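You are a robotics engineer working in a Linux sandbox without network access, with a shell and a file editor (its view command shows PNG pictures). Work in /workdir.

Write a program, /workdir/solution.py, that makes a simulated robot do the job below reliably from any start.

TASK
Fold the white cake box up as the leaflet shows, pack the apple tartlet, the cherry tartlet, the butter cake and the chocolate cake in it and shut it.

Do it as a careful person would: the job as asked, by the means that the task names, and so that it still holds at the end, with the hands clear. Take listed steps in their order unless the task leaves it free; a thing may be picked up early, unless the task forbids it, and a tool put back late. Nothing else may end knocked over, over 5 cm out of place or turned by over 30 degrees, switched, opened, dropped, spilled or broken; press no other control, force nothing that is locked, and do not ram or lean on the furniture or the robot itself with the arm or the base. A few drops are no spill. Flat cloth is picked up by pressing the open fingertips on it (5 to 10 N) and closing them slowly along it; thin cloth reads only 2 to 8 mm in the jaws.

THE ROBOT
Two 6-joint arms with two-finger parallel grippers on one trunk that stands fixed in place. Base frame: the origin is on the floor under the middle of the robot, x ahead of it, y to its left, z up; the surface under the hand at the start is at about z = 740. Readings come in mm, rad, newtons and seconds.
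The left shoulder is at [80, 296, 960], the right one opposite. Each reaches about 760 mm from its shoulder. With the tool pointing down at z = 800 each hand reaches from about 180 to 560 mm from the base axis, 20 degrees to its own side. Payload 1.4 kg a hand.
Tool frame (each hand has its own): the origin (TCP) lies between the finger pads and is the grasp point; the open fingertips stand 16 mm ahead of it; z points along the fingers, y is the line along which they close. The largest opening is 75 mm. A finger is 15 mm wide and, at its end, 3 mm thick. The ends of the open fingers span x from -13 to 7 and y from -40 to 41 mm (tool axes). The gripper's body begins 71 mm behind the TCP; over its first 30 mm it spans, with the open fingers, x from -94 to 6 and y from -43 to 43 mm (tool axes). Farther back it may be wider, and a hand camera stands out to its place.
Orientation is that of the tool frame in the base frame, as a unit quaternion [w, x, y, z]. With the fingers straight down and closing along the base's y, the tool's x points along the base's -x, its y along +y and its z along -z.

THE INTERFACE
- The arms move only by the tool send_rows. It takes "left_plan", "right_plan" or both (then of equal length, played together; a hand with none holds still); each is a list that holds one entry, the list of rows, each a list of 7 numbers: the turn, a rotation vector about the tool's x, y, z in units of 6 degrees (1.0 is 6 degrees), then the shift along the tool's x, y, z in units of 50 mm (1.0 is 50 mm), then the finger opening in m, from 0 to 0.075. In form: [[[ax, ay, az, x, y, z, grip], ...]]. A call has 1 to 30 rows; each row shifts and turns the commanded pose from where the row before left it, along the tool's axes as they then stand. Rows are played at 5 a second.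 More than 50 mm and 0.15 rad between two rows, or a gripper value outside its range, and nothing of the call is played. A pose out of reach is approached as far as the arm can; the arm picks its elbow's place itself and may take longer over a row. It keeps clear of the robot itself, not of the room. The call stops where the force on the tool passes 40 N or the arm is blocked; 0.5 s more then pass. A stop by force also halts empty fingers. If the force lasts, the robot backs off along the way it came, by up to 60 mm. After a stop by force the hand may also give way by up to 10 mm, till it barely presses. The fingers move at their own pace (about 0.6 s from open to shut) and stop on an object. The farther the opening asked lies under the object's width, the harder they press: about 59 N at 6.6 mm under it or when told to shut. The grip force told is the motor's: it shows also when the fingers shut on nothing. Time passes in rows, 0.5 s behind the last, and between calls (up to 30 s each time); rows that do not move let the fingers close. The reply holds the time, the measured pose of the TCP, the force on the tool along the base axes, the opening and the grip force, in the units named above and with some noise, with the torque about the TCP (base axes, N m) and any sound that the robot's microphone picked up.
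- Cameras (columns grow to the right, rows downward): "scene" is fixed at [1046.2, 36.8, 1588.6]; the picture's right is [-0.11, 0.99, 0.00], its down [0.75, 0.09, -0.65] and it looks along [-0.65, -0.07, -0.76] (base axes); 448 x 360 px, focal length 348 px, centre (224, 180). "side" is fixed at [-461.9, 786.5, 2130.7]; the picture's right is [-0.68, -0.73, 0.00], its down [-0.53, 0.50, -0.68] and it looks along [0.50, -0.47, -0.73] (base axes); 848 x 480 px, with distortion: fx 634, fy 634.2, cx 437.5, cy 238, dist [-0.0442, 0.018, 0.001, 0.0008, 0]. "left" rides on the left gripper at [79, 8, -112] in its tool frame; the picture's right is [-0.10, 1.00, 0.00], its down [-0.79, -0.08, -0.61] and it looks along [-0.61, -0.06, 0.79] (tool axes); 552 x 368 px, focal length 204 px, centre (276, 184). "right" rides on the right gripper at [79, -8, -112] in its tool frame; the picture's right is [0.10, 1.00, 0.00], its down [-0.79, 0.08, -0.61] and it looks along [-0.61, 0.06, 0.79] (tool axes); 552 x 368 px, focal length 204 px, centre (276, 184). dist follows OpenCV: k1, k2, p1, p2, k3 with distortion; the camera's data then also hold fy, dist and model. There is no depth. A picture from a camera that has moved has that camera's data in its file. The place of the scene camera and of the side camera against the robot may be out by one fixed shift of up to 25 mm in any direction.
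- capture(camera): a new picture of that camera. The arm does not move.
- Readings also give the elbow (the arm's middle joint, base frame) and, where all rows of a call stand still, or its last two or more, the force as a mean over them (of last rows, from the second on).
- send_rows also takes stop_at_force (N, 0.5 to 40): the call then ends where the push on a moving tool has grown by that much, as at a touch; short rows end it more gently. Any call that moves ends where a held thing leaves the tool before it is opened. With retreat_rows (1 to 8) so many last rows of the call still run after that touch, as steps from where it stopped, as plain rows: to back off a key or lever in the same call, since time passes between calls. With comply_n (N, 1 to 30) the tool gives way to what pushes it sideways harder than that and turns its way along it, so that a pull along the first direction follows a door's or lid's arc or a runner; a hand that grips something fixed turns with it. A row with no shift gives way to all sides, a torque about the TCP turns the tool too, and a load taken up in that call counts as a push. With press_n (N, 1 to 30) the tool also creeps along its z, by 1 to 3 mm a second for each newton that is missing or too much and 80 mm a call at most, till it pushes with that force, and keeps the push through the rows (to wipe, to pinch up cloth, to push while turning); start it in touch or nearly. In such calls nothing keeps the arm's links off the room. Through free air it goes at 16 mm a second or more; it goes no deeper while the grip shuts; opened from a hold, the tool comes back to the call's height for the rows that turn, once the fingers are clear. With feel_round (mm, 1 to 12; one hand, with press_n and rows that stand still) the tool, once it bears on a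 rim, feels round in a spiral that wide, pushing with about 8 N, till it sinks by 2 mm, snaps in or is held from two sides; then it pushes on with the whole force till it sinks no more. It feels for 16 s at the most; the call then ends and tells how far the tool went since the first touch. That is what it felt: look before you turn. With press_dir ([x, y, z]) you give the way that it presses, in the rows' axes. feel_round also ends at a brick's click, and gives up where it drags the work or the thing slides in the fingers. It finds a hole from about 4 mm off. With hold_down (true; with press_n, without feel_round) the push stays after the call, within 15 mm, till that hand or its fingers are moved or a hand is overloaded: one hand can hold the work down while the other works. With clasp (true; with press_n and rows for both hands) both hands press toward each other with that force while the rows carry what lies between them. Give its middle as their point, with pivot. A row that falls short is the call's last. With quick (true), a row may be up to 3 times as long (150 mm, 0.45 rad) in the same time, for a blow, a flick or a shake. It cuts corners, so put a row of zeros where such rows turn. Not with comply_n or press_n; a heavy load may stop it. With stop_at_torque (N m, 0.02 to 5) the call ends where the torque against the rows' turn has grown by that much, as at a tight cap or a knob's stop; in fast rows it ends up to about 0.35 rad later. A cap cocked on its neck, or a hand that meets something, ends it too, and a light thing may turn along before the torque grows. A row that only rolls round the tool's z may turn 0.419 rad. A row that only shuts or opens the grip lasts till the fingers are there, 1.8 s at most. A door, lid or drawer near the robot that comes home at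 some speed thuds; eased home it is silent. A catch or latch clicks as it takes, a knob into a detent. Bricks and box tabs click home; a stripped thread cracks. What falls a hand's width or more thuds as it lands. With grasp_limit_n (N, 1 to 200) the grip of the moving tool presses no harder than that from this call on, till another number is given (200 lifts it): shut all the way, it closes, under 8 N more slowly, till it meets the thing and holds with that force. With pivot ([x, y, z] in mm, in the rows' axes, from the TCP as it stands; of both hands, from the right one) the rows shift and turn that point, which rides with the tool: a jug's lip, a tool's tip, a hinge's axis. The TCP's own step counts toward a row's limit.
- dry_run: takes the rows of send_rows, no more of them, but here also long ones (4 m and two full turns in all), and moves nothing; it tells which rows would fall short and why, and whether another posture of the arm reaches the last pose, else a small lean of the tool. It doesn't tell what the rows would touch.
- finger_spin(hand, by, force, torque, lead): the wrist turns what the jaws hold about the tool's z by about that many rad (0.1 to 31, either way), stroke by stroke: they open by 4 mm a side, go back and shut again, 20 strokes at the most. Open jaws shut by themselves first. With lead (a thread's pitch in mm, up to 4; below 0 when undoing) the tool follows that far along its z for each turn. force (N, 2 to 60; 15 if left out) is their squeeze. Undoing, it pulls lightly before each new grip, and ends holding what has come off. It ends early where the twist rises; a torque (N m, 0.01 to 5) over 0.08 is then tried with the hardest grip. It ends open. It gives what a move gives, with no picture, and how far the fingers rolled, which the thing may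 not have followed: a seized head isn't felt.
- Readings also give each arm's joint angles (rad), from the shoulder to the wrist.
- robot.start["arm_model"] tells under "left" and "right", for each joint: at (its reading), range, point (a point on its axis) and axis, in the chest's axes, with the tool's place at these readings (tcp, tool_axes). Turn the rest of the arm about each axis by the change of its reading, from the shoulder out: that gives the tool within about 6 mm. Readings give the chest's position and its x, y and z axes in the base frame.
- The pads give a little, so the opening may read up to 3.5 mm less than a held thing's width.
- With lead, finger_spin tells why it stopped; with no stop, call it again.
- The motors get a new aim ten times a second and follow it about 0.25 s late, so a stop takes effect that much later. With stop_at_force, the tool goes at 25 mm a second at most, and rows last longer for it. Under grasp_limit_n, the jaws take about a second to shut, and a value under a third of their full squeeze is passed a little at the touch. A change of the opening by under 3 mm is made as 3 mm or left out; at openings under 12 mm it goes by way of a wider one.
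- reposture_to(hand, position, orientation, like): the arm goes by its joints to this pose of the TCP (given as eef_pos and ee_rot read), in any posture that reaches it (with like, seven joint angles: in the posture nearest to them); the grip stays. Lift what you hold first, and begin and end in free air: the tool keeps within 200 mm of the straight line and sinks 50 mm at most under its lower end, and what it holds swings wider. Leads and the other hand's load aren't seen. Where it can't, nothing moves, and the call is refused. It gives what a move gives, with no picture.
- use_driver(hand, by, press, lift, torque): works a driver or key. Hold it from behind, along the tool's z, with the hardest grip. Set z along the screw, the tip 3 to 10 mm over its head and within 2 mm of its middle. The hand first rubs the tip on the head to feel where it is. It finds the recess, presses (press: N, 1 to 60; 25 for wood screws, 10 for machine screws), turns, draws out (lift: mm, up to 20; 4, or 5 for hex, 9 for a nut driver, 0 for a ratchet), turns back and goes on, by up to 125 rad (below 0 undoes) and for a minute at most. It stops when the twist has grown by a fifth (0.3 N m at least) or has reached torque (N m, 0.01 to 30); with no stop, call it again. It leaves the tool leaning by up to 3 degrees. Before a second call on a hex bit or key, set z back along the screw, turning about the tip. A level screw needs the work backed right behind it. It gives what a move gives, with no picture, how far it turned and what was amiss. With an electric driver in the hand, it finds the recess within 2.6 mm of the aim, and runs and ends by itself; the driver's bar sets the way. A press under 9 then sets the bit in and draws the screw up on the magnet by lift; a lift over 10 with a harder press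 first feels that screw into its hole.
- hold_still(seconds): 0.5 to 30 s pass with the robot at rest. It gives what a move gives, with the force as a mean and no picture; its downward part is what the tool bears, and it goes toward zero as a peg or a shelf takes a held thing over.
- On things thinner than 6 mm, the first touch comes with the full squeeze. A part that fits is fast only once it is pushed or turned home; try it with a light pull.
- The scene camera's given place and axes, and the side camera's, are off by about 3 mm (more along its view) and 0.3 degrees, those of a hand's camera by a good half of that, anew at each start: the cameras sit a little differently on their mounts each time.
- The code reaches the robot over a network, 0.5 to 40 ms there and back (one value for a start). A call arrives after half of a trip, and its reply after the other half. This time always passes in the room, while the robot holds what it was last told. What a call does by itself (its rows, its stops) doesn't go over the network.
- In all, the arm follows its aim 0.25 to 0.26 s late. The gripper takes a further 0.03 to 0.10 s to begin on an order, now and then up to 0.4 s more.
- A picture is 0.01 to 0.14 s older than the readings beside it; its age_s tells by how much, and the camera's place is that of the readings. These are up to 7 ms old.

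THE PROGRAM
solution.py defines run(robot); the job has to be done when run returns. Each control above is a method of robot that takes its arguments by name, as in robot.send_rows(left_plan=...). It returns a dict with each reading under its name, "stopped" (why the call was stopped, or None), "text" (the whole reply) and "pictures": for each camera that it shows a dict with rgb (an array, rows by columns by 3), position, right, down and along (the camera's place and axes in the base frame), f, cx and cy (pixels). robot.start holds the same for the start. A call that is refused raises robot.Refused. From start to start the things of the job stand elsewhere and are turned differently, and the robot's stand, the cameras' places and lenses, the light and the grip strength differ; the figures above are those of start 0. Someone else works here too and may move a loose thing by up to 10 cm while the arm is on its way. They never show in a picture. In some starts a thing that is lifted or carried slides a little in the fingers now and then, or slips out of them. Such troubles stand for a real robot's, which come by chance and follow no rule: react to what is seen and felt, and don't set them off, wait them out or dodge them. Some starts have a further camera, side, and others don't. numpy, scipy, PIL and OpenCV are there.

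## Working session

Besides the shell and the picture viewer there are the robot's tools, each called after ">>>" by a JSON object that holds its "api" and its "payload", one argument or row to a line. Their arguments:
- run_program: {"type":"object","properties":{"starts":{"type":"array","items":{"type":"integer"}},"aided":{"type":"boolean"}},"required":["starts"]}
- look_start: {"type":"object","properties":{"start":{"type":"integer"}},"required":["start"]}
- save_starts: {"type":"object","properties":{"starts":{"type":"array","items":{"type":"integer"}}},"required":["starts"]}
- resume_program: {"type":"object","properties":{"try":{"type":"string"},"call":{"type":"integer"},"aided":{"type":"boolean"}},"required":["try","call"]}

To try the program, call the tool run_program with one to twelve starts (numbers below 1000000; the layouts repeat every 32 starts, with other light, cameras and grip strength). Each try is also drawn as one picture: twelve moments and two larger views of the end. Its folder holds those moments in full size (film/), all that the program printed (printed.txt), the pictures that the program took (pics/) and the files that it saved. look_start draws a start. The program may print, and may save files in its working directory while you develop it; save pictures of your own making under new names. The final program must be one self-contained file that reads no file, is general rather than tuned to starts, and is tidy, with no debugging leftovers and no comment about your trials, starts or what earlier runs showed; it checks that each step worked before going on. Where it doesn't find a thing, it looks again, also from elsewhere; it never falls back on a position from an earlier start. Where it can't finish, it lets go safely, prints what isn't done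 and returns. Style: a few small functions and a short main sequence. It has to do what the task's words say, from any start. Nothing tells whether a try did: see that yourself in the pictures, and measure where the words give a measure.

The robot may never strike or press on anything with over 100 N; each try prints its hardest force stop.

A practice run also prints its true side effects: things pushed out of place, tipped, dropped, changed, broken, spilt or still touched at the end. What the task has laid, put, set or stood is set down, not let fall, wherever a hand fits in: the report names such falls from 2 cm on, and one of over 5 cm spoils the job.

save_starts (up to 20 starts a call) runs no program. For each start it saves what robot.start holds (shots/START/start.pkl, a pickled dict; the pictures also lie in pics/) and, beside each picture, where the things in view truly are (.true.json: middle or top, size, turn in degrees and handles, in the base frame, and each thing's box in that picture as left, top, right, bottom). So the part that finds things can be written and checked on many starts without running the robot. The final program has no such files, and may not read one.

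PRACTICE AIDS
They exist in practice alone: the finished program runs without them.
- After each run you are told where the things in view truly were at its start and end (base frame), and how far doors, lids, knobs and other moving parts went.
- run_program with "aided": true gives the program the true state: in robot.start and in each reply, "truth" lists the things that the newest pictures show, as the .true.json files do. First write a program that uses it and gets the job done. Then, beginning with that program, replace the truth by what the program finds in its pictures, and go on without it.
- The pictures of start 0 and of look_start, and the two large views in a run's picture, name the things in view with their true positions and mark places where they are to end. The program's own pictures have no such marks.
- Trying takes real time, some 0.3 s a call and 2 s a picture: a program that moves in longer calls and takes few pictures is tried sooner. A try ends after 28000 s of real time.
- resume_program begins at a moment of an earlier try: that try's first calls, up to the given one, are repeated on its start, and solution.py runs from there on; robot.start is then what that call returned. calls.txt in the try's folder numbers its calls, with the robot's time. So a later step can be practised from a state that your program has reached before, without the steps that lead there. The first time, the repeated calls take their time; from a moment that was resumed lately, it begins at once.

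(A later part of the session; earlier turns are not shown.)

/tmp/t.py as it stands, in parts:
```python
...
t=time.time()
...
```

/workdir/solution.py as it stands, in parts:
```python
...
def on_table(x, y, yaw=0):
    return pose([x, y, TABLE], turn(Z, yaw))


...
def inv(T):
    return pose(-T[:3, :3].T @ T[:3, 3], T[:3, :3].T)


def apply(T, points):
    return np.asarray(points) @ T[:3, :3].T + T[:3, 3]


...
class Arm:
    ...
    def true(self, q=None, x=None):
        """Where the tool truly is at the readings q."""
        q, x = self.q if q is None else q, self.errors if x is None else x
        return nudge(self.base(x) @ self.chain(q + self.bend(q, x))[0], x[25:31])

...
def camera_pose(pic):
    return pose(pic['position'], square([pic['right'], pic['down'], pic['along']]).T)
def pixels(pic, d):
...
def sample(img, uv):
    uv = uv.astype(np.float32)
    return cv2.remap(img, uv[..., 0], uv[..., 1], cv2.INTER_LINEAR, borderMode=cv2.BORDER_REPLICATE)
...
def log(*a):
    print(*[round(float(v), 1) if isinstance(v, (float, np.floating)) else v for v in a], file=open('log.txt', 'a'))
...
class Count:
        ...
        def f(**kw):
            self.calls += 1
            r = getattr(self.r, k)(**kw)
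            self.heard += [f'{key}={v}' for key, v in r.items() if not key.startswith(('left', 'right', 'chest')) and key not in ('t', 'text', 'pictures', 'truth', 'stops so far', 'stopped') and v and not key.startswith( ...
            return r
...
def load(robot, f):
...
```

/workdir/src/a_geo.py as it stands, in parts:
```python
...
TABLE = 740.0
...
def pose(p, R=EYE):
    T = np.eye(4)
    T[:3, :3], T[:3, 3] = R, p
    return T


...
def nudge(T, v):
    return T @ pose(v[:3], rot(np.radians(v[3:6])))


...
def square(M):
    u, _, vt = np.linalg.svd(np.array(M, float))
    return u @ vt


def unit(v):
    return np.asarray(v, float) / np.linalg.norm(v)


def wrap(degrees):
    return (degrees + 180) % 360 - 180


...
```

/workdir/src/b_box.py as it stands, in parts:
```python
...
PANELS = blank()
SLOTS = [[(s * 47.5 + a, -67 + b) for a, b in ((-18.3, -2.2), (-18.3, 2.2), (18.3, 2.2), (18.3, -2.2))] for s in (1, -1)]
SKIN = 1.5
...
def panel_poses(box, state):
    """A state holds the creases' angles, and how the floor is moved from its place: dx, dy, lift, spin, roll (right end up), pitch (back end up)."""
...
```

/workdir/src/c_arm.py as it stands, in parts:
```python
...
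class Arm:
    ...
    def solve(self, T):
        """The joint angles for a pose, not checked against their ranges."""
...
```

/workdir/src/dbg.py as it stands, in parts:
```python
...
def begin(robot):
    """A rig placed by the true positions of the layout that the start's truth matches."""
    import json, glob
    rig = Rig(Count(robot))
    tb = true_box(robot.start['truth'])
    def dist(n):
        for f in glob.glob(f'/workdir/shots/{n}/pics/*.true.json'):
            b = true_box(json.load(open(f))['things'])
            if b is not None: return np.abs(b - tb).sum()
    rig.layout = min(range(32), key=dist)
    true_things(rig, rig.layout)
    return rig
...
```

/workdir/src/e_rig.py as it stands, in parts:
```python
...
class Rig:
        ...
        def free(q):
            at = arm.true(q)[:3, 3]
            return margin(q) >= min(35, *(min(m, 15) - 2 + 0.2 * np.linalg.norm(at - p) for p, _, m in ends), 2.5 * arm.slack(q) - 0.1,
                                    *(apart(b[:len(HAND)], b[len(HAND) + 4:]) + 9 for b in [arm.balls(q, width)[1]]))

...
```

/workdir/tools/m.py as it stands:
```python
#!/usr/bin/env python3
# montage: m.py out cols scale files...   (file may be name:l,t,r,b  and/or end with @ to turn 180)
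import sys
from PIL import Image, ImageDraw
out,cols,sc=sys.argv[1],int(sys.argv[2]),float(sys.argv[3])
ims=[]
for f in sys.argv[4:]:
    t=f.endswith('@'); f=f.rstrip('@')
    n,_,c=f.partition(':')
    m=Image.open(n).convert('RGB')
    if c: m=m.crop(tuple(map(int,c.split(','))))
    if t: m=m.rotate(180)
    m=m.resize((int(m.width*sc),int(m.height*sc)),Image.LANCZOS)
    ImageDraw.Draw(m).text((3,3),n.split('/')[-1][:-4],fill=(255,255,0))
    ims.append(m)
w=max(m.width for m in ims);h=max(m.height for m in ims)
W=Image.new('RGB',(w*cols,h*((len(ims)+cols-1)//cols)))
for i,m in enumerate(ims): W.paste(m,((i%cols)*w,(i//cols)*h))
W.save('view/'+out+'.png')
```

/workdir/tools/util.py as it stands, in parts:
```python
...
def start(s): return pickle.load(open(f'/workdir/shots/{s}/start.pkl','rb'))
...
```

>>> {"api": "resume_program", "payload": {
  "try": "040_start20",
  "call": 413,
  "aided": true
}}

```text
start 20: the program ran to its end; ended at 890 s after 40 calls; force stops 0; side effects: none; picture: runs/041_start20/film.png
truly, at the start (base frame, mm): white cake box middle [403.0, 38.0, 741.0], turned -104.0 degrees; apple tartlet middle [360.0, 291.0, 757.0], turned 1.0 degrees; white cake box inside top [405.0, 38.0, 743.0], turned -104.0 degrees; cherry tartlet middle [359.0, 377.0, 757.0], turned 41.0 degrees; butter cake middle [294.0, -331.0, 757.0], turned -6.0 degrees; chocolate cake middle [380.0, -324.0, 757.0], turned 34.0 degrees; white cake box right side middle [377.0, -69.0, 741.0], turned to 0.0 degrees (shut 90.0, open 0.0); white cake box right front ear middle [280.0, -44.0, 741.0], turned to -0.0 degrees (shut 90.0, open 0.0); white cake box left front ear middle [333.0, 169.0, 741.0], turned to -0.0 degrees (shut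 90.0, open 0.0); white cake box right back ear middle [471.0, -92.0, 741.0], turned to 0.0 degrees (shut 90.0, open 0.0); white cake box front wall middle [308.0, 62.0, 741.0], turned to -0.0 degrees (shut 90.0, open 0.0); white cake box wall top middle [282.0, 68.0, 741.0], turned to -0.0 degrees (shut 90.0, open 0.0); white cake box inner wall middle [257.0, 75.0, 741.0], turned to 0.0 degrees (shut 90.0, open 0.0); white cake box left side middle [430.0, 145.0, 741.0], turned to 0.0 degrees (shut 90.0, open 0.0); white cake box back wall middle [498.0, 15.0, 741.0], turned to -0.0 degrees (shut 90.0, open 0.0); tartlet board middle [359.0, 334.0, 744.0], turned 1.0 degrees
truly, at the end (base frame, mm): white cake box middle [395.0, -9.0, 742.0], turned -1.0 degrees; apple tartlet middle [360.0, 291.0, 757.0], turned 1.0 degrees; white cake box inside top [395.0, -7.0, 743.0], turned -1.0 degrees; cherry tartlet middle [359.0, 377.0, 757.0], turned 41.0 degrees; butter cake middle [294.0, -331.0, 757.0], turned -6.0 degrees; chocolate cake middle [380.0, -324.0, 757.0], turned 34.0 degrees; white cake box wall top middle [393.0, -80.0, 788.0], turned to 90.7 degrees (shut 90.0, open 0.0); white cake box back wall middle [397.0, 66.0, 765.0], turned to 87.5 degrees (shut 90.0, open 0.0); white cake box lid middle [395.0, -2.0, 787.0], turned to 93.8 degrees (shut 90.0, open 0.0); white cake box lid flap middle [393.0, -72.0, 766.0], turned to 84.6 degrees (shut 90.0, open 0.0); white cake box front wall middle [393.0, -83.0, 765.0], turned to 89.4 degrees (shut 90.0, open 0.0); white cake box right back ear middle [456.0, 61.0, 765.0], turned to 89.9 degrees (shut 90.0, open 0.0); white cake box left back ear middle [336.0, 64.0, 765.0], turned to 89.4 degrees (shut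 90.0, open 0.0); white cake box right lid wing middle [475.0, -6.0, 769.0], turned to 95.7 degrees (shut 90.0, open 0.0); white cake box left lid wing middle [316.0, -2.0, 769.0], turned to 101.9 degrees (shut 90.0, open 0.0); white cake box right side middle [481.0, -11.0, 765.0], turned to 89.9 degrees (shut 90.0, open 0.0)
truly, parts that move: white cake box right side turns from 90 (shut) to 0 (open) degrees: 0 at the start, 0 to 89.9 on the way, 89.9 at the end; white cake box right front ear turns from 90 (shut) to 0 (open) degrees: -0 at the start, -0 to -0 on the way, -0 at the end; white cake box left front ear turns from 90 (shut) to 0 (open) degrees: -0 at the start, -0 to -0 on the way, -0 at the end; white cake box right back ear turns from 90 (shut) to 0 (open) degrees: 0 at the start, 0 to 91.8 on the way, 89.9 at the end; white cake box front wall turns from 90 (shut) to 0 (open) degrees: -0 at the start, -0 to 90.6 on the way, 89.4 at the end; white cake box wall top turns from 90 (shut) to 0 (open) degrees: -0 at the start, -0 to 90.9 on the way, 90.7 at the end; white cake box inner wall turns from 90 (shut) to 0 (open) degrees: 0 at the start, 0 to 90.1 on the way, 89.6 at the end; white cake box left side turns from 90 (shut) to 0 (open) degrees: 0 at the start, 0 to 89.4 on the way, 89.4 at the end
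```

```bash
cd /workdir; tools/S | cut -c1-250; ls runs/041_start20/film
```

```text
   more -0.1
   more -0.6
   more -0.5
   more 0.5
   more 1.1
 419 over off [-0.5 -1.4  3.3] [-0.7  0.1  0. ] F [-0.3  1.5  2.9] w 70.4 0.8 oF [-0.9 -0.9 11. ] | [395.  -7. 741.  -1.   0.] bac=90.6 fla=52.8 lw=102.1 lid=54.4 rw=95.7
 422 at flap off [1.2 1.6 0.9] [ 0.4 -0.2  0.2] F [ 0.2 -1.  -1.2] w 0.0 37.8 oF [-1.3  2.   3.1] | [395.  -7. 741.  -1.   0.] bac=90.6 fla=52.8 lw=102.1 lid=54.7 rw=95.7
 424 touch off [-1.   2.7 -0.2] [0.  0.2 0.3] F [ 0.5 -1.   1. ] w 0.0 38.1 oF [-0.6  1.8  1.9] | [395.  -7. 741.  -1.   0.] bac=90.6 fla=52.8 lw=102.1 lid=54.8 rw=95.7
  at bac=88.8 fla=64.5 lid=58.6 more [ 0.  -0.   0.1] L -0.4
 426 flap off [-1.7  0.  -1.2] [-0.1  0.7 -0.2] F [ 0.8 -1.4  1.3] w 0.0 38.5 oF [ 0.2 -0.2  1.7] | [394.  -7. 741.  -1.   0.] bac=90.5 fla=64.6 lw=102.1 lid=56.9 rw=95.7
  at bac=87.3 fla=79.9 lid=60.8 more [ 0.  -0.   0.3] L -0.4
 428 flap off [-2.  -0.  -1.5] [-0.5  0.5 -0.1] F [ 0.3 -2.   1.6] w 0.0 38.6 oF [-0.2  2.6  0.2] | [394.  -7. 741.  -1.   0.] bac=89.8 fla=80.8 lw=102.1 lid=58.4 rw=95.7
  at bac=86.2 fla=91.4 lid=62.4 more [ 0.  -0.1  0.6] L -0.4
 430 flap off [-2.5  0.5 -2.3] [-0.4  0.5 -0. ] F [ 0.8 -3.3  1. ] w 0.0 38.1 oF [-0.7  2.6  2.1] | [394.  -7. 741.  -1.   0.] bac=88.6 fla=93.0 lw=102.1 lid=60.2 rw=95.7
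  at bac=85.0 fla=103.0 lid=64.0 more [ 0.  -0.6  0.6] L -0.4
 432 flap off [-3.7  4.4  0.2] [0.4 0.1 0.6] F [-0.5 -5.2  0.3] w 0.0 37.9 oF [-1.4  3.6  1. ] | [394.  -7. 741.  -1.   0.] bac=88.8 fla=112.3 lw=102.1 lid=60.2 rw=95.7
  at bac=85.0 fla=103.0 lid=64.0 more [ 0.  -1.2  0.6] L -0.3
 434 flap off [-3.3  4.3  0.1] [0.3 0.1 0.4] F [-0.5 -3.1  1.1] w 0.0 38.4 oF [-1.   3.8  1.5] | [394.  -7. 741.  -1.   0.] bac=88.8 fla=112.5 lw=102.1 lid=60.2 rw=95.7
  at bac=85.0 fla=102.8 lid=67.8 more [ 0.  -2.   0.5] L 0.1
 436 flap off [-2.8  6.3  0.5] [0.2 0.4 0.5] F [-0.6 -2.9  0.2] w 0.0 38.4 oF [-0.6  2.9  1.3] | [394.  -7. 741.  -1.   0.] bac=89.9 fla=117.3 lw=102.1 lid=61.2 rw=95.7
  at bac=85.0 fla=102.4 lid=73.4 more [ 0.  -2.7  0.3] L 0.5
 438 flap off [-2.1  5.8  1.8] [ 0.4 -0.2  0.8] F [ 0.  -2.   0.7] w 0.0 38.8 oF [-1.6  2.9  2.3] | [394.  -7. 741.  -1.   0.] bac=90.6 fla=117.2 lw=102.1 lid=64.9 rw=95.7
  at bac=85.0 fla=102.2 lid=77.2 more [ 0.  -3.3  0.1] L 0.8
 440 flap off [-1.9  4.8  1.5] [ 0.3 -0.   0.6] F [-0.1 -2.2  0. ] w 0.0 37.8 oF [-2.4  2.2  1.8] | [394.  -7. 741.  -1.   0.] bac=90.6 fla=115.6 lw=102.1 lid=68.3 rw=95.7
  at bac=85.0 fla=102.0 lid=81.0 more [ 0.  -3.9 -0.1] L 0.7
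 442 flap off [-3.2  4.4  1.2] [0.1 0.3 0.9] F [ 0.6 -0.1  0.7] w 0.0 37.4 oF [-2.5  3.4  2.8] | [394.  -7. 741.  -1.   0.] bac=90.6 fla=115.2 lw=102.1 lid=72.1 rw=95.7
SAVED entered at call 442
 444 out off [-0.9  4.3  0.6] [ 0.2 -0.1  0.5] F [ 1.3  0.8 -0.6] w 0.0 38.0 oF [-0.   1.7  3.6] | [394. -10. 741.  -1.   0.] bac=86.3 fla=92.0 lw=102.1 lid=81.7 rw=95.7
 447 home off [-6.2 -4.2 -5.9] [-2.6  1.3 -0.5] F [-3.3 -3.3 16.9] w 0.0 38.2 oF [-0.6  0.3  0.7] | [394. -10. 741.  -2.   0.] bac=87.8 fla=84.7 lw=101.9 lid=93.7 rw=95.7
 451 shut off [1.2 1.2 1.1] [-0.2  0.  -0.1] F [ 0.9 -0.2 -0.9] w 0.0 37.8 oF [-0.3  0.1 -1. ] | [395.  -9. 742.  -1.   0.] bac=87.5 fla=84.6 lw=101.9 lid=93.8 rw=95.7
 453 later off [1.2 1.2 1.1] [-0.2  0.  -0.1] F [ 0.9 -0.2 -0.9] w 0.0 37.8 oF [-0.3  0.1 -1. ] | [395.  -9. 742.  -1.   0.] bac=87.5 fla=84.6 lw=101.9 lid=93.8 rw=95.7
00_730s.png
01_730s.png
02_769s.png
03_769s.png
04_769s.png
05_810s.png
06_810s.png
07_854s.png
08_854s.png
09_854s.png
10_890s.png
11_890s.png
```

View /workdir/runs/041_start20/film.png

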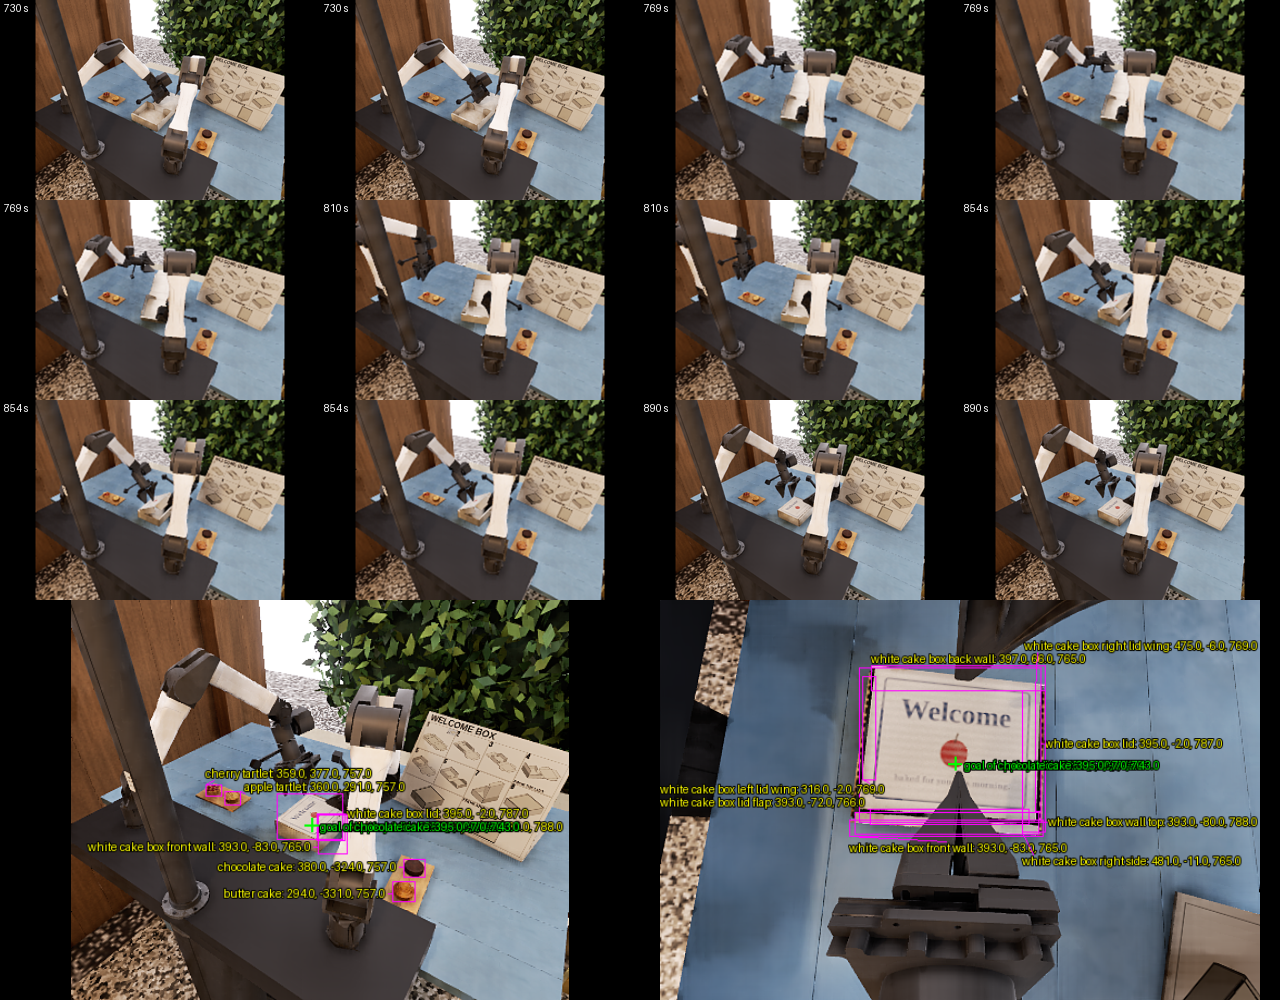

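```bash
cd /workdir; cp src/f_ops.py dev/f_ops_old3.py; ls shots/0/pics; python3 tools/m.py out 4 0.9 $(for i in 1 2 4 7 9 12 13 21 23 26 28 29; do ls shots/$i/pics/*scene.png; done)
```

```text
000_left.json
000_left.png
000_left.true.json
000_right.json
000_right.png
000_right.true.json
000_scene.json
000_scene.png
000_scene.true.json
000_side.json
000_side.png
000_side.true.json
```

View /workdir/view/out.png

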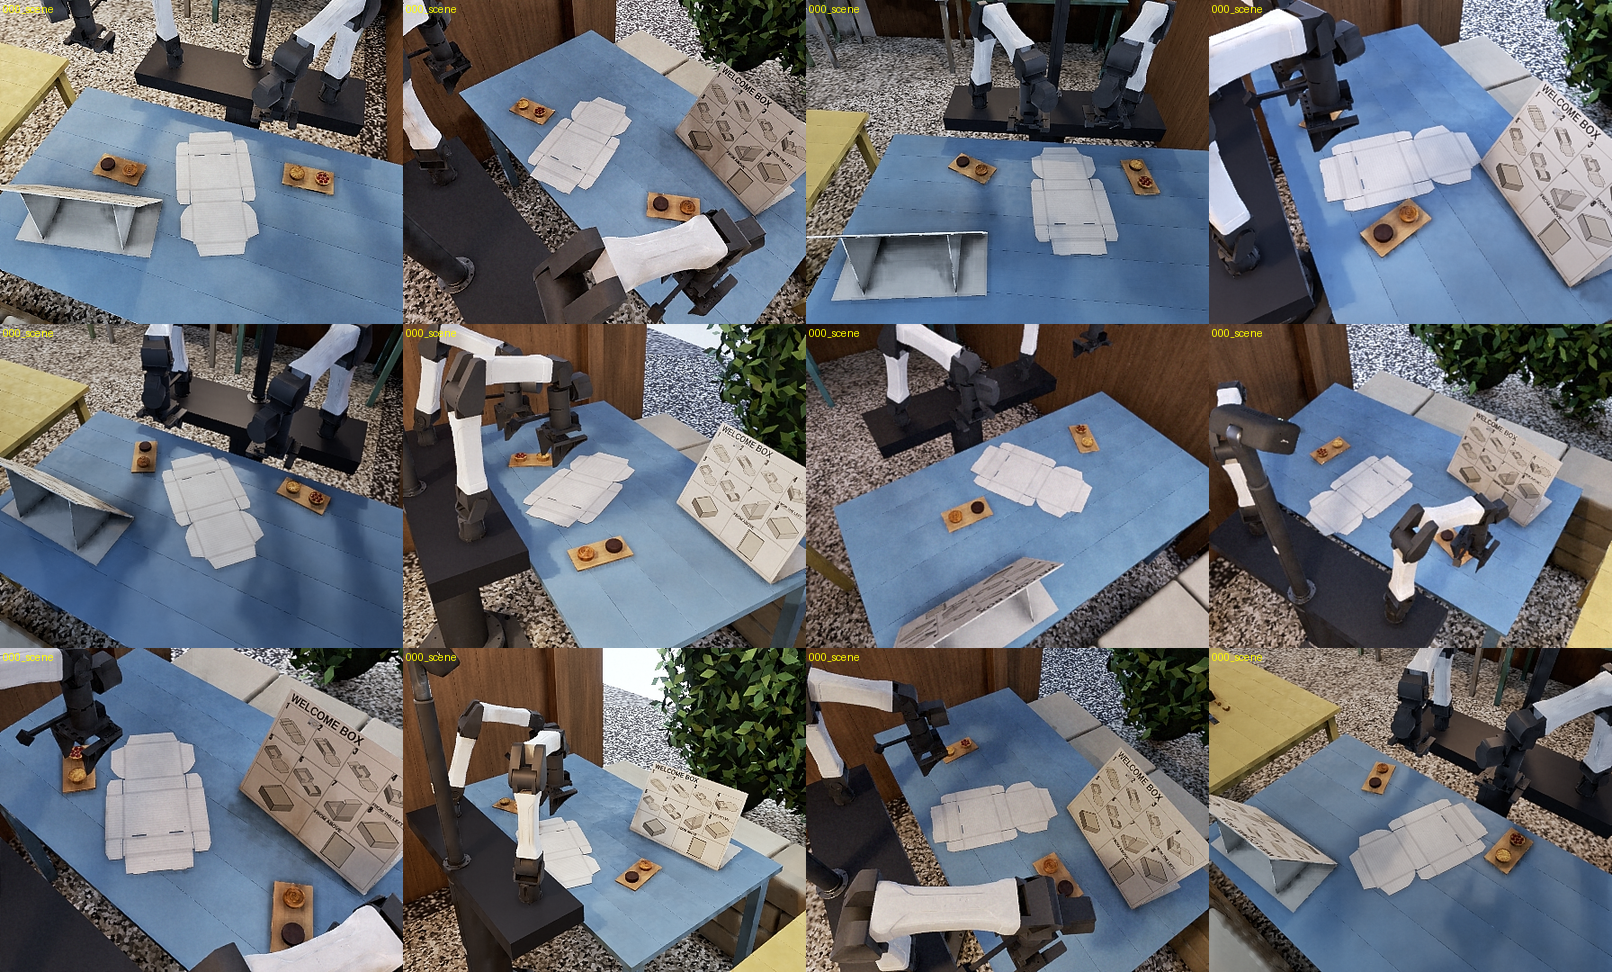

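>>> {"api": "save_starts", "payload": {
  "starts": [32,33,34,35,36,37,38,39,40,41,42,43,44,45,46,47,48,49,50,51]
}}

```text
shots/32: start.pkl, pics/000_scene.true.json, pics/000_right.true.json, pics/000_left.true.json, pics/000_side.true.json
shots/33: start.pkl, pics/000_scene.true.json, pics/000_right.true.json, pics/000_left.true.json, pics/000_side.true.json
shots/34: start.pkl, pics/000_scene.true.json, pics/000_right.true.json, pics/000_left.true.json, pics/000_side.true.json
shots/35: start.pkl, pics/000_scene.true.json, pics/000_right.true.json, pics/000_left.true.json, pics/000_side.true.json
shots/36: start.pkl, pics/000_scene.true.json, pics/000_right.true.json, pics/000_left.true.json, pics/000_side.true.json
shots/37: start.pkl, pics/000_scene.true.json, pics/000_right.true.json, pics/000_left.true.json, pics/000_side.true.json
shots/38: start.pkl, pics/000_scene.true.json, pics/000_right.true.json, pics/000_left.true.json, pics/000_side.true.json
shots/39: start.pkl, pics/000_scene.true.json, pics/000_right.true.json, pics/000_left.true.json, pics/000_side.true.json
shots/40: start.pkl, pics/000_scene.true.json, pics/000_right.true.json, pics/000_left.true.json, pics/000_side.true.json
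shots/41: start.pkl, pics/000_scene.true.json, pics/000_right.true.json, pics/000_left.true.json, pics/000_side.true.json
shots/42: start.pkl, pics/000_scene.true.json, pics/000_right.true.json, pics/000_left.true.json, pics/000_side.true.json
shots/43: start.pkl, pics/000_scene.true.json, pics/000_right.true.json, pics/000_left.true.json, pics/000_side.true.json
shots/44: start.pkl, pics/000_scene.true.json, pics/000_right.true.json, pics/000_left.true.json, pics/000_side.true.json
shots/45: start.pkl, pics/000_scene.true.json, pics/000_right.true.json, pics/000_left.true.json, pics/000_side.true.json
shots/46: start.pkl, pics/000_scene.true.json, pics/000_right.true.json, pics/000_left.true.json, pics/000_side.true.json
shots/47: start.pkl, pics/000_scene.true.json, pics/000_right.true.json, pics/000_left.true.json, pics/000_side.true.json
shots/48: start.pkl, pics/000_scene.true.json, pics/000_right.true.json, pics/000_left.true.json, pics/000_side.true.json
shots/49: start.pkl, pics/000_scene.true.json, pics/000_right.true.json, pics/000_left.true.json, pics/000_side.true.json
shots/50: start.pkl, pics/000_scene.true.json, pics/000_right.true.json, pics/000_left.true.json, pics/000_side.true.json
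shots/51: start.pkl, pics/000_scene.true.json, pics/000_right.true.json, pics/000_left.true.json, pics/000_side.true.json
```

```bash
cd /workdir && cat > tools/col.py <<'EOF'
import sys,pickle,json,glob; sys.path.insert(0,'/workdir')
from solution import *
def truth(n):
    return {t['name']: t for f in glob.glob(f'/workdir/shots/{n%32}/pics/*.true.json') for t in json.load(open(f))['things']}
if __name__=='__main__':
  rows=[]
  for n in range(52):
    st=pickle.load(open(f'/workdir/shots/{n}/start.pkl','rb')); th=truth(n); b=th['white cake box']; B=on_table(*b['centre'][:2],b['yaw'])
    for cam in ('left','right','scene'):
        pic=st['pictures'][cam]; img=cv2.GaussianBlur(pic['rgb'].astype(np.float32),(0,0),1); V=inv(camera_pose(pic))
        def col(P):
            d=apply(V@B,P); uv=pixels(pic,d); ok=(d[:,2]>30)&np.all((uv>2)&(uv<np.array(img.shape[1::-1])-2),1)
            return sample(img,uv[ok][None])[0] if ok.sum()>20 else np.zeros((0,3))
        card=col([(x,y,3) for x in range(-50,51,10) for y in range(-110,230,10)])
        tab=col([(x,y,0) for x in (-200,-180,180,200) for y in range(-100,300,10)])
        card=card[card.min(1)>85]; f=lambda c: np.log((c[:,2]+8)/(c[:,0]+8))
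        tab=tab[f(tab)>0.25]
        if len(card)>40 and len(tab)>30: rows.append([n,*np.percentile(f(card),(5,50,95)),*np.percentile(f(tab),(5,50,95)),np.median(card[:,1]),np.percentile(tab[:,2],5),np.median(tab[:,2])])
  r=np.array(rows); np.set_printoptions(precision=2)
  print(len(r)); print(np.percentile(r[:,1:],(0,3,50,97,100),axis=0))
EOF
python3 tools/col.py; python3 tools/m.py out 4 0.7 $(for i in 33 36 39 42 45 48; do ls shots/$i/pics/*left.png shots/$i/pics/*right.png; done)
```

```text
153
[[ -0.2   -0.15  -0.15   0.25   0.27   0.3  150.36   8.44  98.45]
 [ -0.13  -0.11  -0.1    0.26   0.3    0.36 154.56  19.7  117.11]
 [ -0.04  -0.02   0.01   0.34   0.42   0.51 188.43 122.07 154.96]
 [  0.07   0.08   0.15   0.49   0.57   0.69 224.66 168.58 198.72]
 [  0.14   0.15   0.2    0.56   0.62   0.75 254.22 193.85 221.35]]
```

View /workdir/view/out.png

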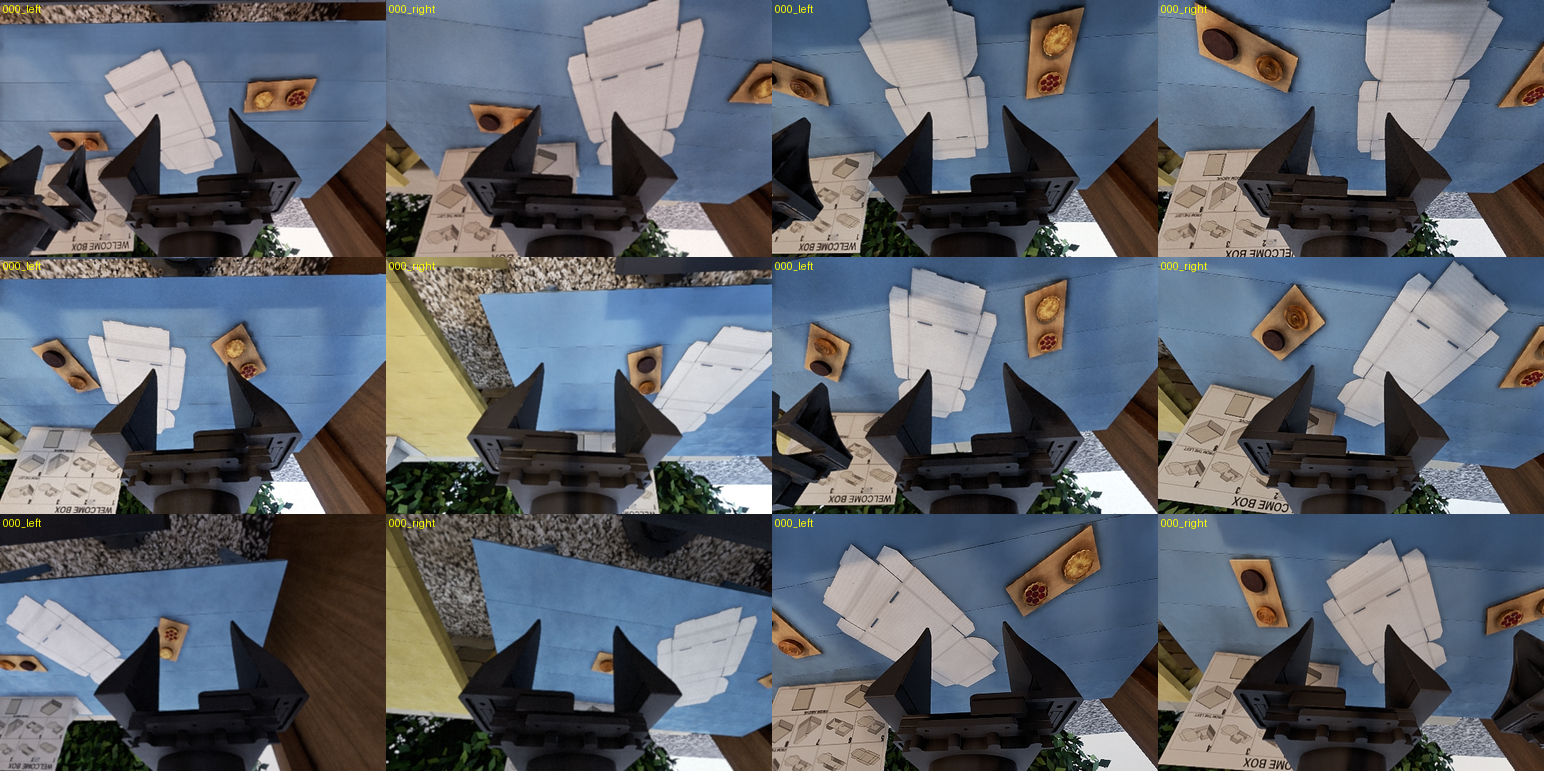

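```bash
cd /workdir && cp -r src dev/src_ctx6 && python3 - <<'EOF'
import pickle
from collections import Counter
c=Counter(); fs=[]
for n in range(52):
    st=pickle.load(open(f'shots/{n}/start.pkl','rb'))
    for k,p in st['pictures'].items():
        c[k,'dist' in p,p['rgb'].shape]+=1
    fs.append([st['pictures']['left']['f'],*st['left_eef_pos'],*st['right_eef_pos'],st['left_width']])
import numpy as np; print(c); print(np.min(fs,0),np.max(fs,0))
EOF
cat > src/d_vis.py <<'EOF'
def rim(outline, step=4.0):
    """Points along an outline, and its direction at each."""
    corners = np.c_[outline, np.zeros(len(outline))]
    sides = [(a, b, int(np.linalg.norm(b - a) / step)) for a, b in zip(corners, np.roll(corners, -1, 0))]
    return np.array([(a + (b - a) * (k + 0.5) / n, unit(b - a)) for a, b, n in sides for k in range(n)]).swapaxes(0, 1)


RIMS = {name: rim(panel[3]) for name, panel in PANELS.items()}
RIMS['floor'] = np.hstack([RIMS['floor'], *map(rim, SLOTS)])
CELL = 4.0
GRID = np.stack(np.meshgrid(np.arange(0, 1100, CELL), np.arange(-760, 760, CELL), [TABLE]), -1)[:, :, 0]


def blueness(rgb):
    return np.log((rgb[..., 2] + 8) / (rgb[..., 0] + 8))


def sample(image, uv, border=cv2.BORDER_REPLICATE):
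    return cv2.remap(image, *np.moveaxis(uv, -1, 0).astype(np.float32), cv2.INTER_LINEAR, borderMode=border)


def grown(mask, by):
    """The mask grown by so many pixels, or shrunk if that is below 0."""
    disc = cv2.getStructuringElement(cv2.MORPH_ELLIPSE, (2 * abs(by) + 1,) * 2)
    return (cv2.dilate if by > 0 else cv2.erode)(mask.astype(np.uint8), disc) > 0


def draw(shape, panels):
    """A mask of polygons, each given as rings in pixels."""
    mask = np.zeros(shape, np.uint8)
    for rings in panels:
        cv2.fillPoly(mask, [np.int32(8 * np.clip(ring, -2e4, 2e4)) for ring in rings], 1, shift=3)
    return mask


def faces(box, state):
    """Both faces and the middle of every panel, as rings of corners."""
    return [[apply(T, np.c_[ring, np.full(len(ring), z)]) for ring in [PANELS[name][3]] + SLOTS * (name == 'floor')]
            for name, T in panel_poses(box, state).items() for z in (-SKIN, 0, SKIN)]


class View:
    """A picture with its camera's pose, sorted by colour into the blue table and the white card."""

    def __init__(self, pic):
        self.pic, self.pose = pic, pose(pic['position'], square([pic['right'], pic['down'], pic['along']]).T)
        self.rgb = cv2.GaussianBlur(pic['rgb'].astype(np.float32), (0, 0), 0.7)
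        self.shape, blue = self.rgb.shape[:2], blueness(self.rgb)
        self.tint = blue - np.median(np.r_[0.4, blue[(blue > 0.2) & (self.rgb[..., 2] > 70)]])
        self.table = (self.tint > -0.2) & (self.rgb[..., 2] > 60)
        self.card = (self.tint < -0.2) & (self.tint > -0.75) & (self.rgb.min(2) > 75)

    def pixels(self, points, camera=None):
        """Where points lie in the picture, for the camera's own pose or another."""
        pic, d = self.pic, apply(inv(self.pose if camera is None else camera), points)
        x, y = np.moveaxis(d[..., :2] / np.maximum(d[..., 2:], 5.0), -1, 0)
        if 'dist' in pic:
            k1, k2, p1, p2, k3 = pic['dist']
            r = np.minimum(x * x + y * y, 3.0)
            gain = 1 + k1 * r + k2 * r ** 2 + k3 * r ** 3
            x, y = x * gain + 2 * p1 * x * y + p2 * (r + 2 * x * x), y * gain + p1 * (r + 2 * y * y) + 2 * p2 * x * y
        return np.stack([pic['f'] * x + pic['cx'], pic.get('fy', pic['f']) * y + pic['cy']], -1) - 0.5

    def at(self, layer, points=GRID):
        """A layer of the picture as seen at points in the room; 0 outside the picture."""
        return sample(layer.astype(np.float32), np.clip(self.pixels(points), -9, 9e3), cv2.BORDER_CONSTANT)

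    def silhouette(self, box, state, camera=None):
        return draw(self.shape, [[self.pixels(ring, camera) for ring in rings] for rings in faces(box, state)])

    def belies(self, box, state):
        """Whether the table shows where the box should be."""
        inside = grown(self.silhouette(box, state), -4)
        return self.table[inside].sum() > 0.04 * self.card[inside].sum() + 60

    def search(self, place, state):
        """The places where the box's shape fits the picture best, the best first."""
        evidence, eye, found = self.at(1.0 * self.card - self.table), self.pose[:3, 3], []
        cast = lambda P: (eye + (P - eye) * (eye[2] - TABLE) / (eye[2] - P[:, 2:]))[:, :2]
        for yaw in range(-180, 180, 4):
            shape = draw((201, 201), [[(cast(ring) - place[:2]) / CELL + 100 for ring in rings] for rings in faces(on_table(*place[:2], yaw), state)[1::3]]) > 0
            inner, outer = shape & ~grown(shape, -6), grown(shape, 4) & ~shape
            fit = cv2.filter2D(evidence, -1, shape / shape.sum() + inner / inner.sum() - 2 * outer / outer.sum(), borderType=cv2.BORDER_CONSTANT)
            found.append((fit.max(), *GRID.reshape(-1, 3)[fit.argmax(), :2], yaw))
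        peaks = [f for k, f in enumerate(found) if f[0] >= max(found[(k + d) % len(found)][0] for d in range(-5, 6))]
        return [np.array(f[1:]) for f in sorted(peaks, reverse=True)[:2]]

    def outline(self, camera, state):
        """The points of the panels' rims that lie on the box's silhouette: panel, places in it, outward directions in the picture."""
        mask, found = 255 * self.silhouette(np.eye(4), state, camera), []
        for (name, T), face in itertools.product(panel_poses(np.eye(4), state).items(), (SKIN * Z, -SKIN * Z)):
            (P, along), C = RIMS[name], inv(T) @ camera
            uv, ahead, inward, behind = (self.pixels(P + face + d, C) for d in (0, along, np.cross(Z, along), -2 * face))
            out = (ahead - uv)[:, ::-1] * (1, -1) / (np.linalg.norm(ahead - uv, axis=1)[:, None] + 1e-9)
            out *= np.sign(np.sum(out * (uv - inward), 1))[:, None]
            ok = (apply(inv(C), P)[:, 2] > 30) & np.all((uv > 4) & (uv + 5 < self.shape[::-1]), 1) & (np.sum(out * (uv - behind), 1) >= 0)
            ok &= sample(mask, (uv + 2.2 * out)[None])[0] < 60
            if ok.any():
                found.append((name, P[ok] + face, out[ok]))
        return found

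    def edges(self, uv, out, reach):
        """How far out from each point the best step from card to table lies, and whether there is one."""
        steps = np.arange(-reach - 3, reach + 3.01, 0.5)
        rgb = sample(self.rgb, uv[:, None] + out[:, None] * steps[:, None])
        inner, outer, slope = rgb[:, :-12], rgb[:, 12:], rgb[:, 5:-7, 0] - rgb[:, 7:-5, 0]
        ok = (blueness(outer) - blueness(inner) > 0.15) & (inner[..., 0] > np.maximum(1.15 * outer[..., 0], 60))
        ok &= (outer[..., 2] > 0.25 * inner[..., 2]) & (inner[..., 2] > 0.75 * inner[..., 0])
        score = ok * slope * (1 - 0.5 * (steps[6:-6] / reach) ** 2)
        i, k = np.arange(len(uv)), np.clip(score.argmax(1), 1, score.shape[1] - 2)
        a, b, c = (slope[i, k + d] for d in (-1, 0, 1))
        return steps[6 + k] + np.clip(0.25 * (a - c) / np.minimum(a - 2 * b + c, -1e-3), -0.5, 0.5), score[i, k] > 6

    def fit(self, camera, cover, state, free, reaches):
        """Lay the model's outline on the picture's. Given are the camera's pose in the box's frame with its covariance, and
        the spreads of the angles to be measured. Returns the camera's nudge, its covariance and the new state, or None."""
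        prior = np.diag(np.r_[np.zeros(6), 1 / np.square(list(free.values()))])
        prior[:6, :6] = np.linalg.inv(cover)
        guess = lambda x: (nudge(camera, x), {**state, **{name: state.get(name, 0) + by for name, by in zip(free, x[6:])}})

        def where(x):
            C, angles = guess(x)
            poses = panel_poses(inv(C), angles)
            return self.pixels(np.vstack([apply(poses[name], P) for name, P, _ in points]), np.eye(4))

        x = np.zeros(len(prior))
        for reach in reaches:
            points = self.outline(*guess(x))
            if not points:
                return None
            out, uv, dx = np.vstack([p[2] for p in points]), where(x), 0 * x
            off, seen = self.edges(uv, out, reach)
            J = np.stack([np.sum((where(x + 0.05 * e) - uv) * out, 1) / 0.05 for e in np.eye(len(x))], 1)
            for k in range(8):
                weight = 0.5 * seen / (1 + ((off - J @ dx) / max(0.6, reach / (2 + k))) ** 2)
                H = (J.T * weight) @ J + prior
                dx = np.linalg.solve(H, (J.T * weight) @ off - prior @ x)
            x = x + dx
        good = np.sum(seen & (np.abs(off - J @ dx) < 1.2))
        self.stats = good, seen.sum(), len(seen)
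        if good >= max(30, 0.6 * seen.sum(), 0.15 * len(seen)):
            return x[:6], np.linalg.inv(H)[:6, :6], guess(x)[1]


EOF
cat src/[a-d]_*.py > /tmp/vv.py; cat > tools/t5.py <<'EOF'
import sys,pickle,json,glob,time; sys.path.insert(0,'/tmp')
from vv import *
np.set_printoptions(precision=1,suppress=True)
def truth(n):
    return {t['name']: t for f in glob.glob(f'/workdir/shots/{n}/pics/*.true.json') for t in json.load(open(f))['things']}
t=time.time()
for n in range(52):
    st=pickle.load(open(f'/workdir/shots/{n}/start.pkl','rb')); b=truth(n)['white cake box']; tp=np.array([*b['centre'][:2],b['yaw']])
    out=''
    for cam in ('left','right','scene'):
        v=View(st['pictures'][cam]); res='-'
        for i,p in enumerate(v.search(np.array([420,0,0.]),{})):
            box=on_table(*p); C=inv(box)@v.pose
            f=v.fit(C,np.diag(np.square([25,25,15,4,4,4.])),{}, {}, (24,16,10,6,4,3))
            if f:
                v.pose=box@nudge(C,f[0])
                if not v.belies(box,{}):
                    res=('ok' if abs(wrap(p[2]-tp[2]))<15 and np.linalg.norm(p[:2]-tp[:2])<90 else 'WRONG')+f'{i} {v.stats[0]}/{v.stats[1]}/{v.stats[2]}'; break
                v=View(st['pictures'][cam])
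        out+=f' {res:20}'
    if 'WRONG' in out or '-' in out or 'ok1' in out: print(n,out)
print(time.time()-t)
EOF
python3 tools/t5.py
```

```text
Counter({('scene', False, (360, 448, 3)): 52, ('right', False, (368, 552, 3)): 52, ('left', False, (368, 552, 3)): 52, ('side', True, (480, 848, 3)): 52})
[ 204.2  207.    37.1  950.3  237.7 -490.7  948.2   74.9] [ 204.2  384.   603.9 1029.4  378.2   10.9 1027.5   75.2]
8  ok0 275/276/316      ok1 208/209/246      ok0 333/333/335     
14  ok0 301/302/341      WRONG0 233/236/343   ok0 338/338/338     
41  ok0 311/311/354      ok0 235/235/302      WRONG0 126/209/340  
46  ok0 168/169/260      WRONG0 264/265/343   ok0 299/301/338     
111.9846088886261
```

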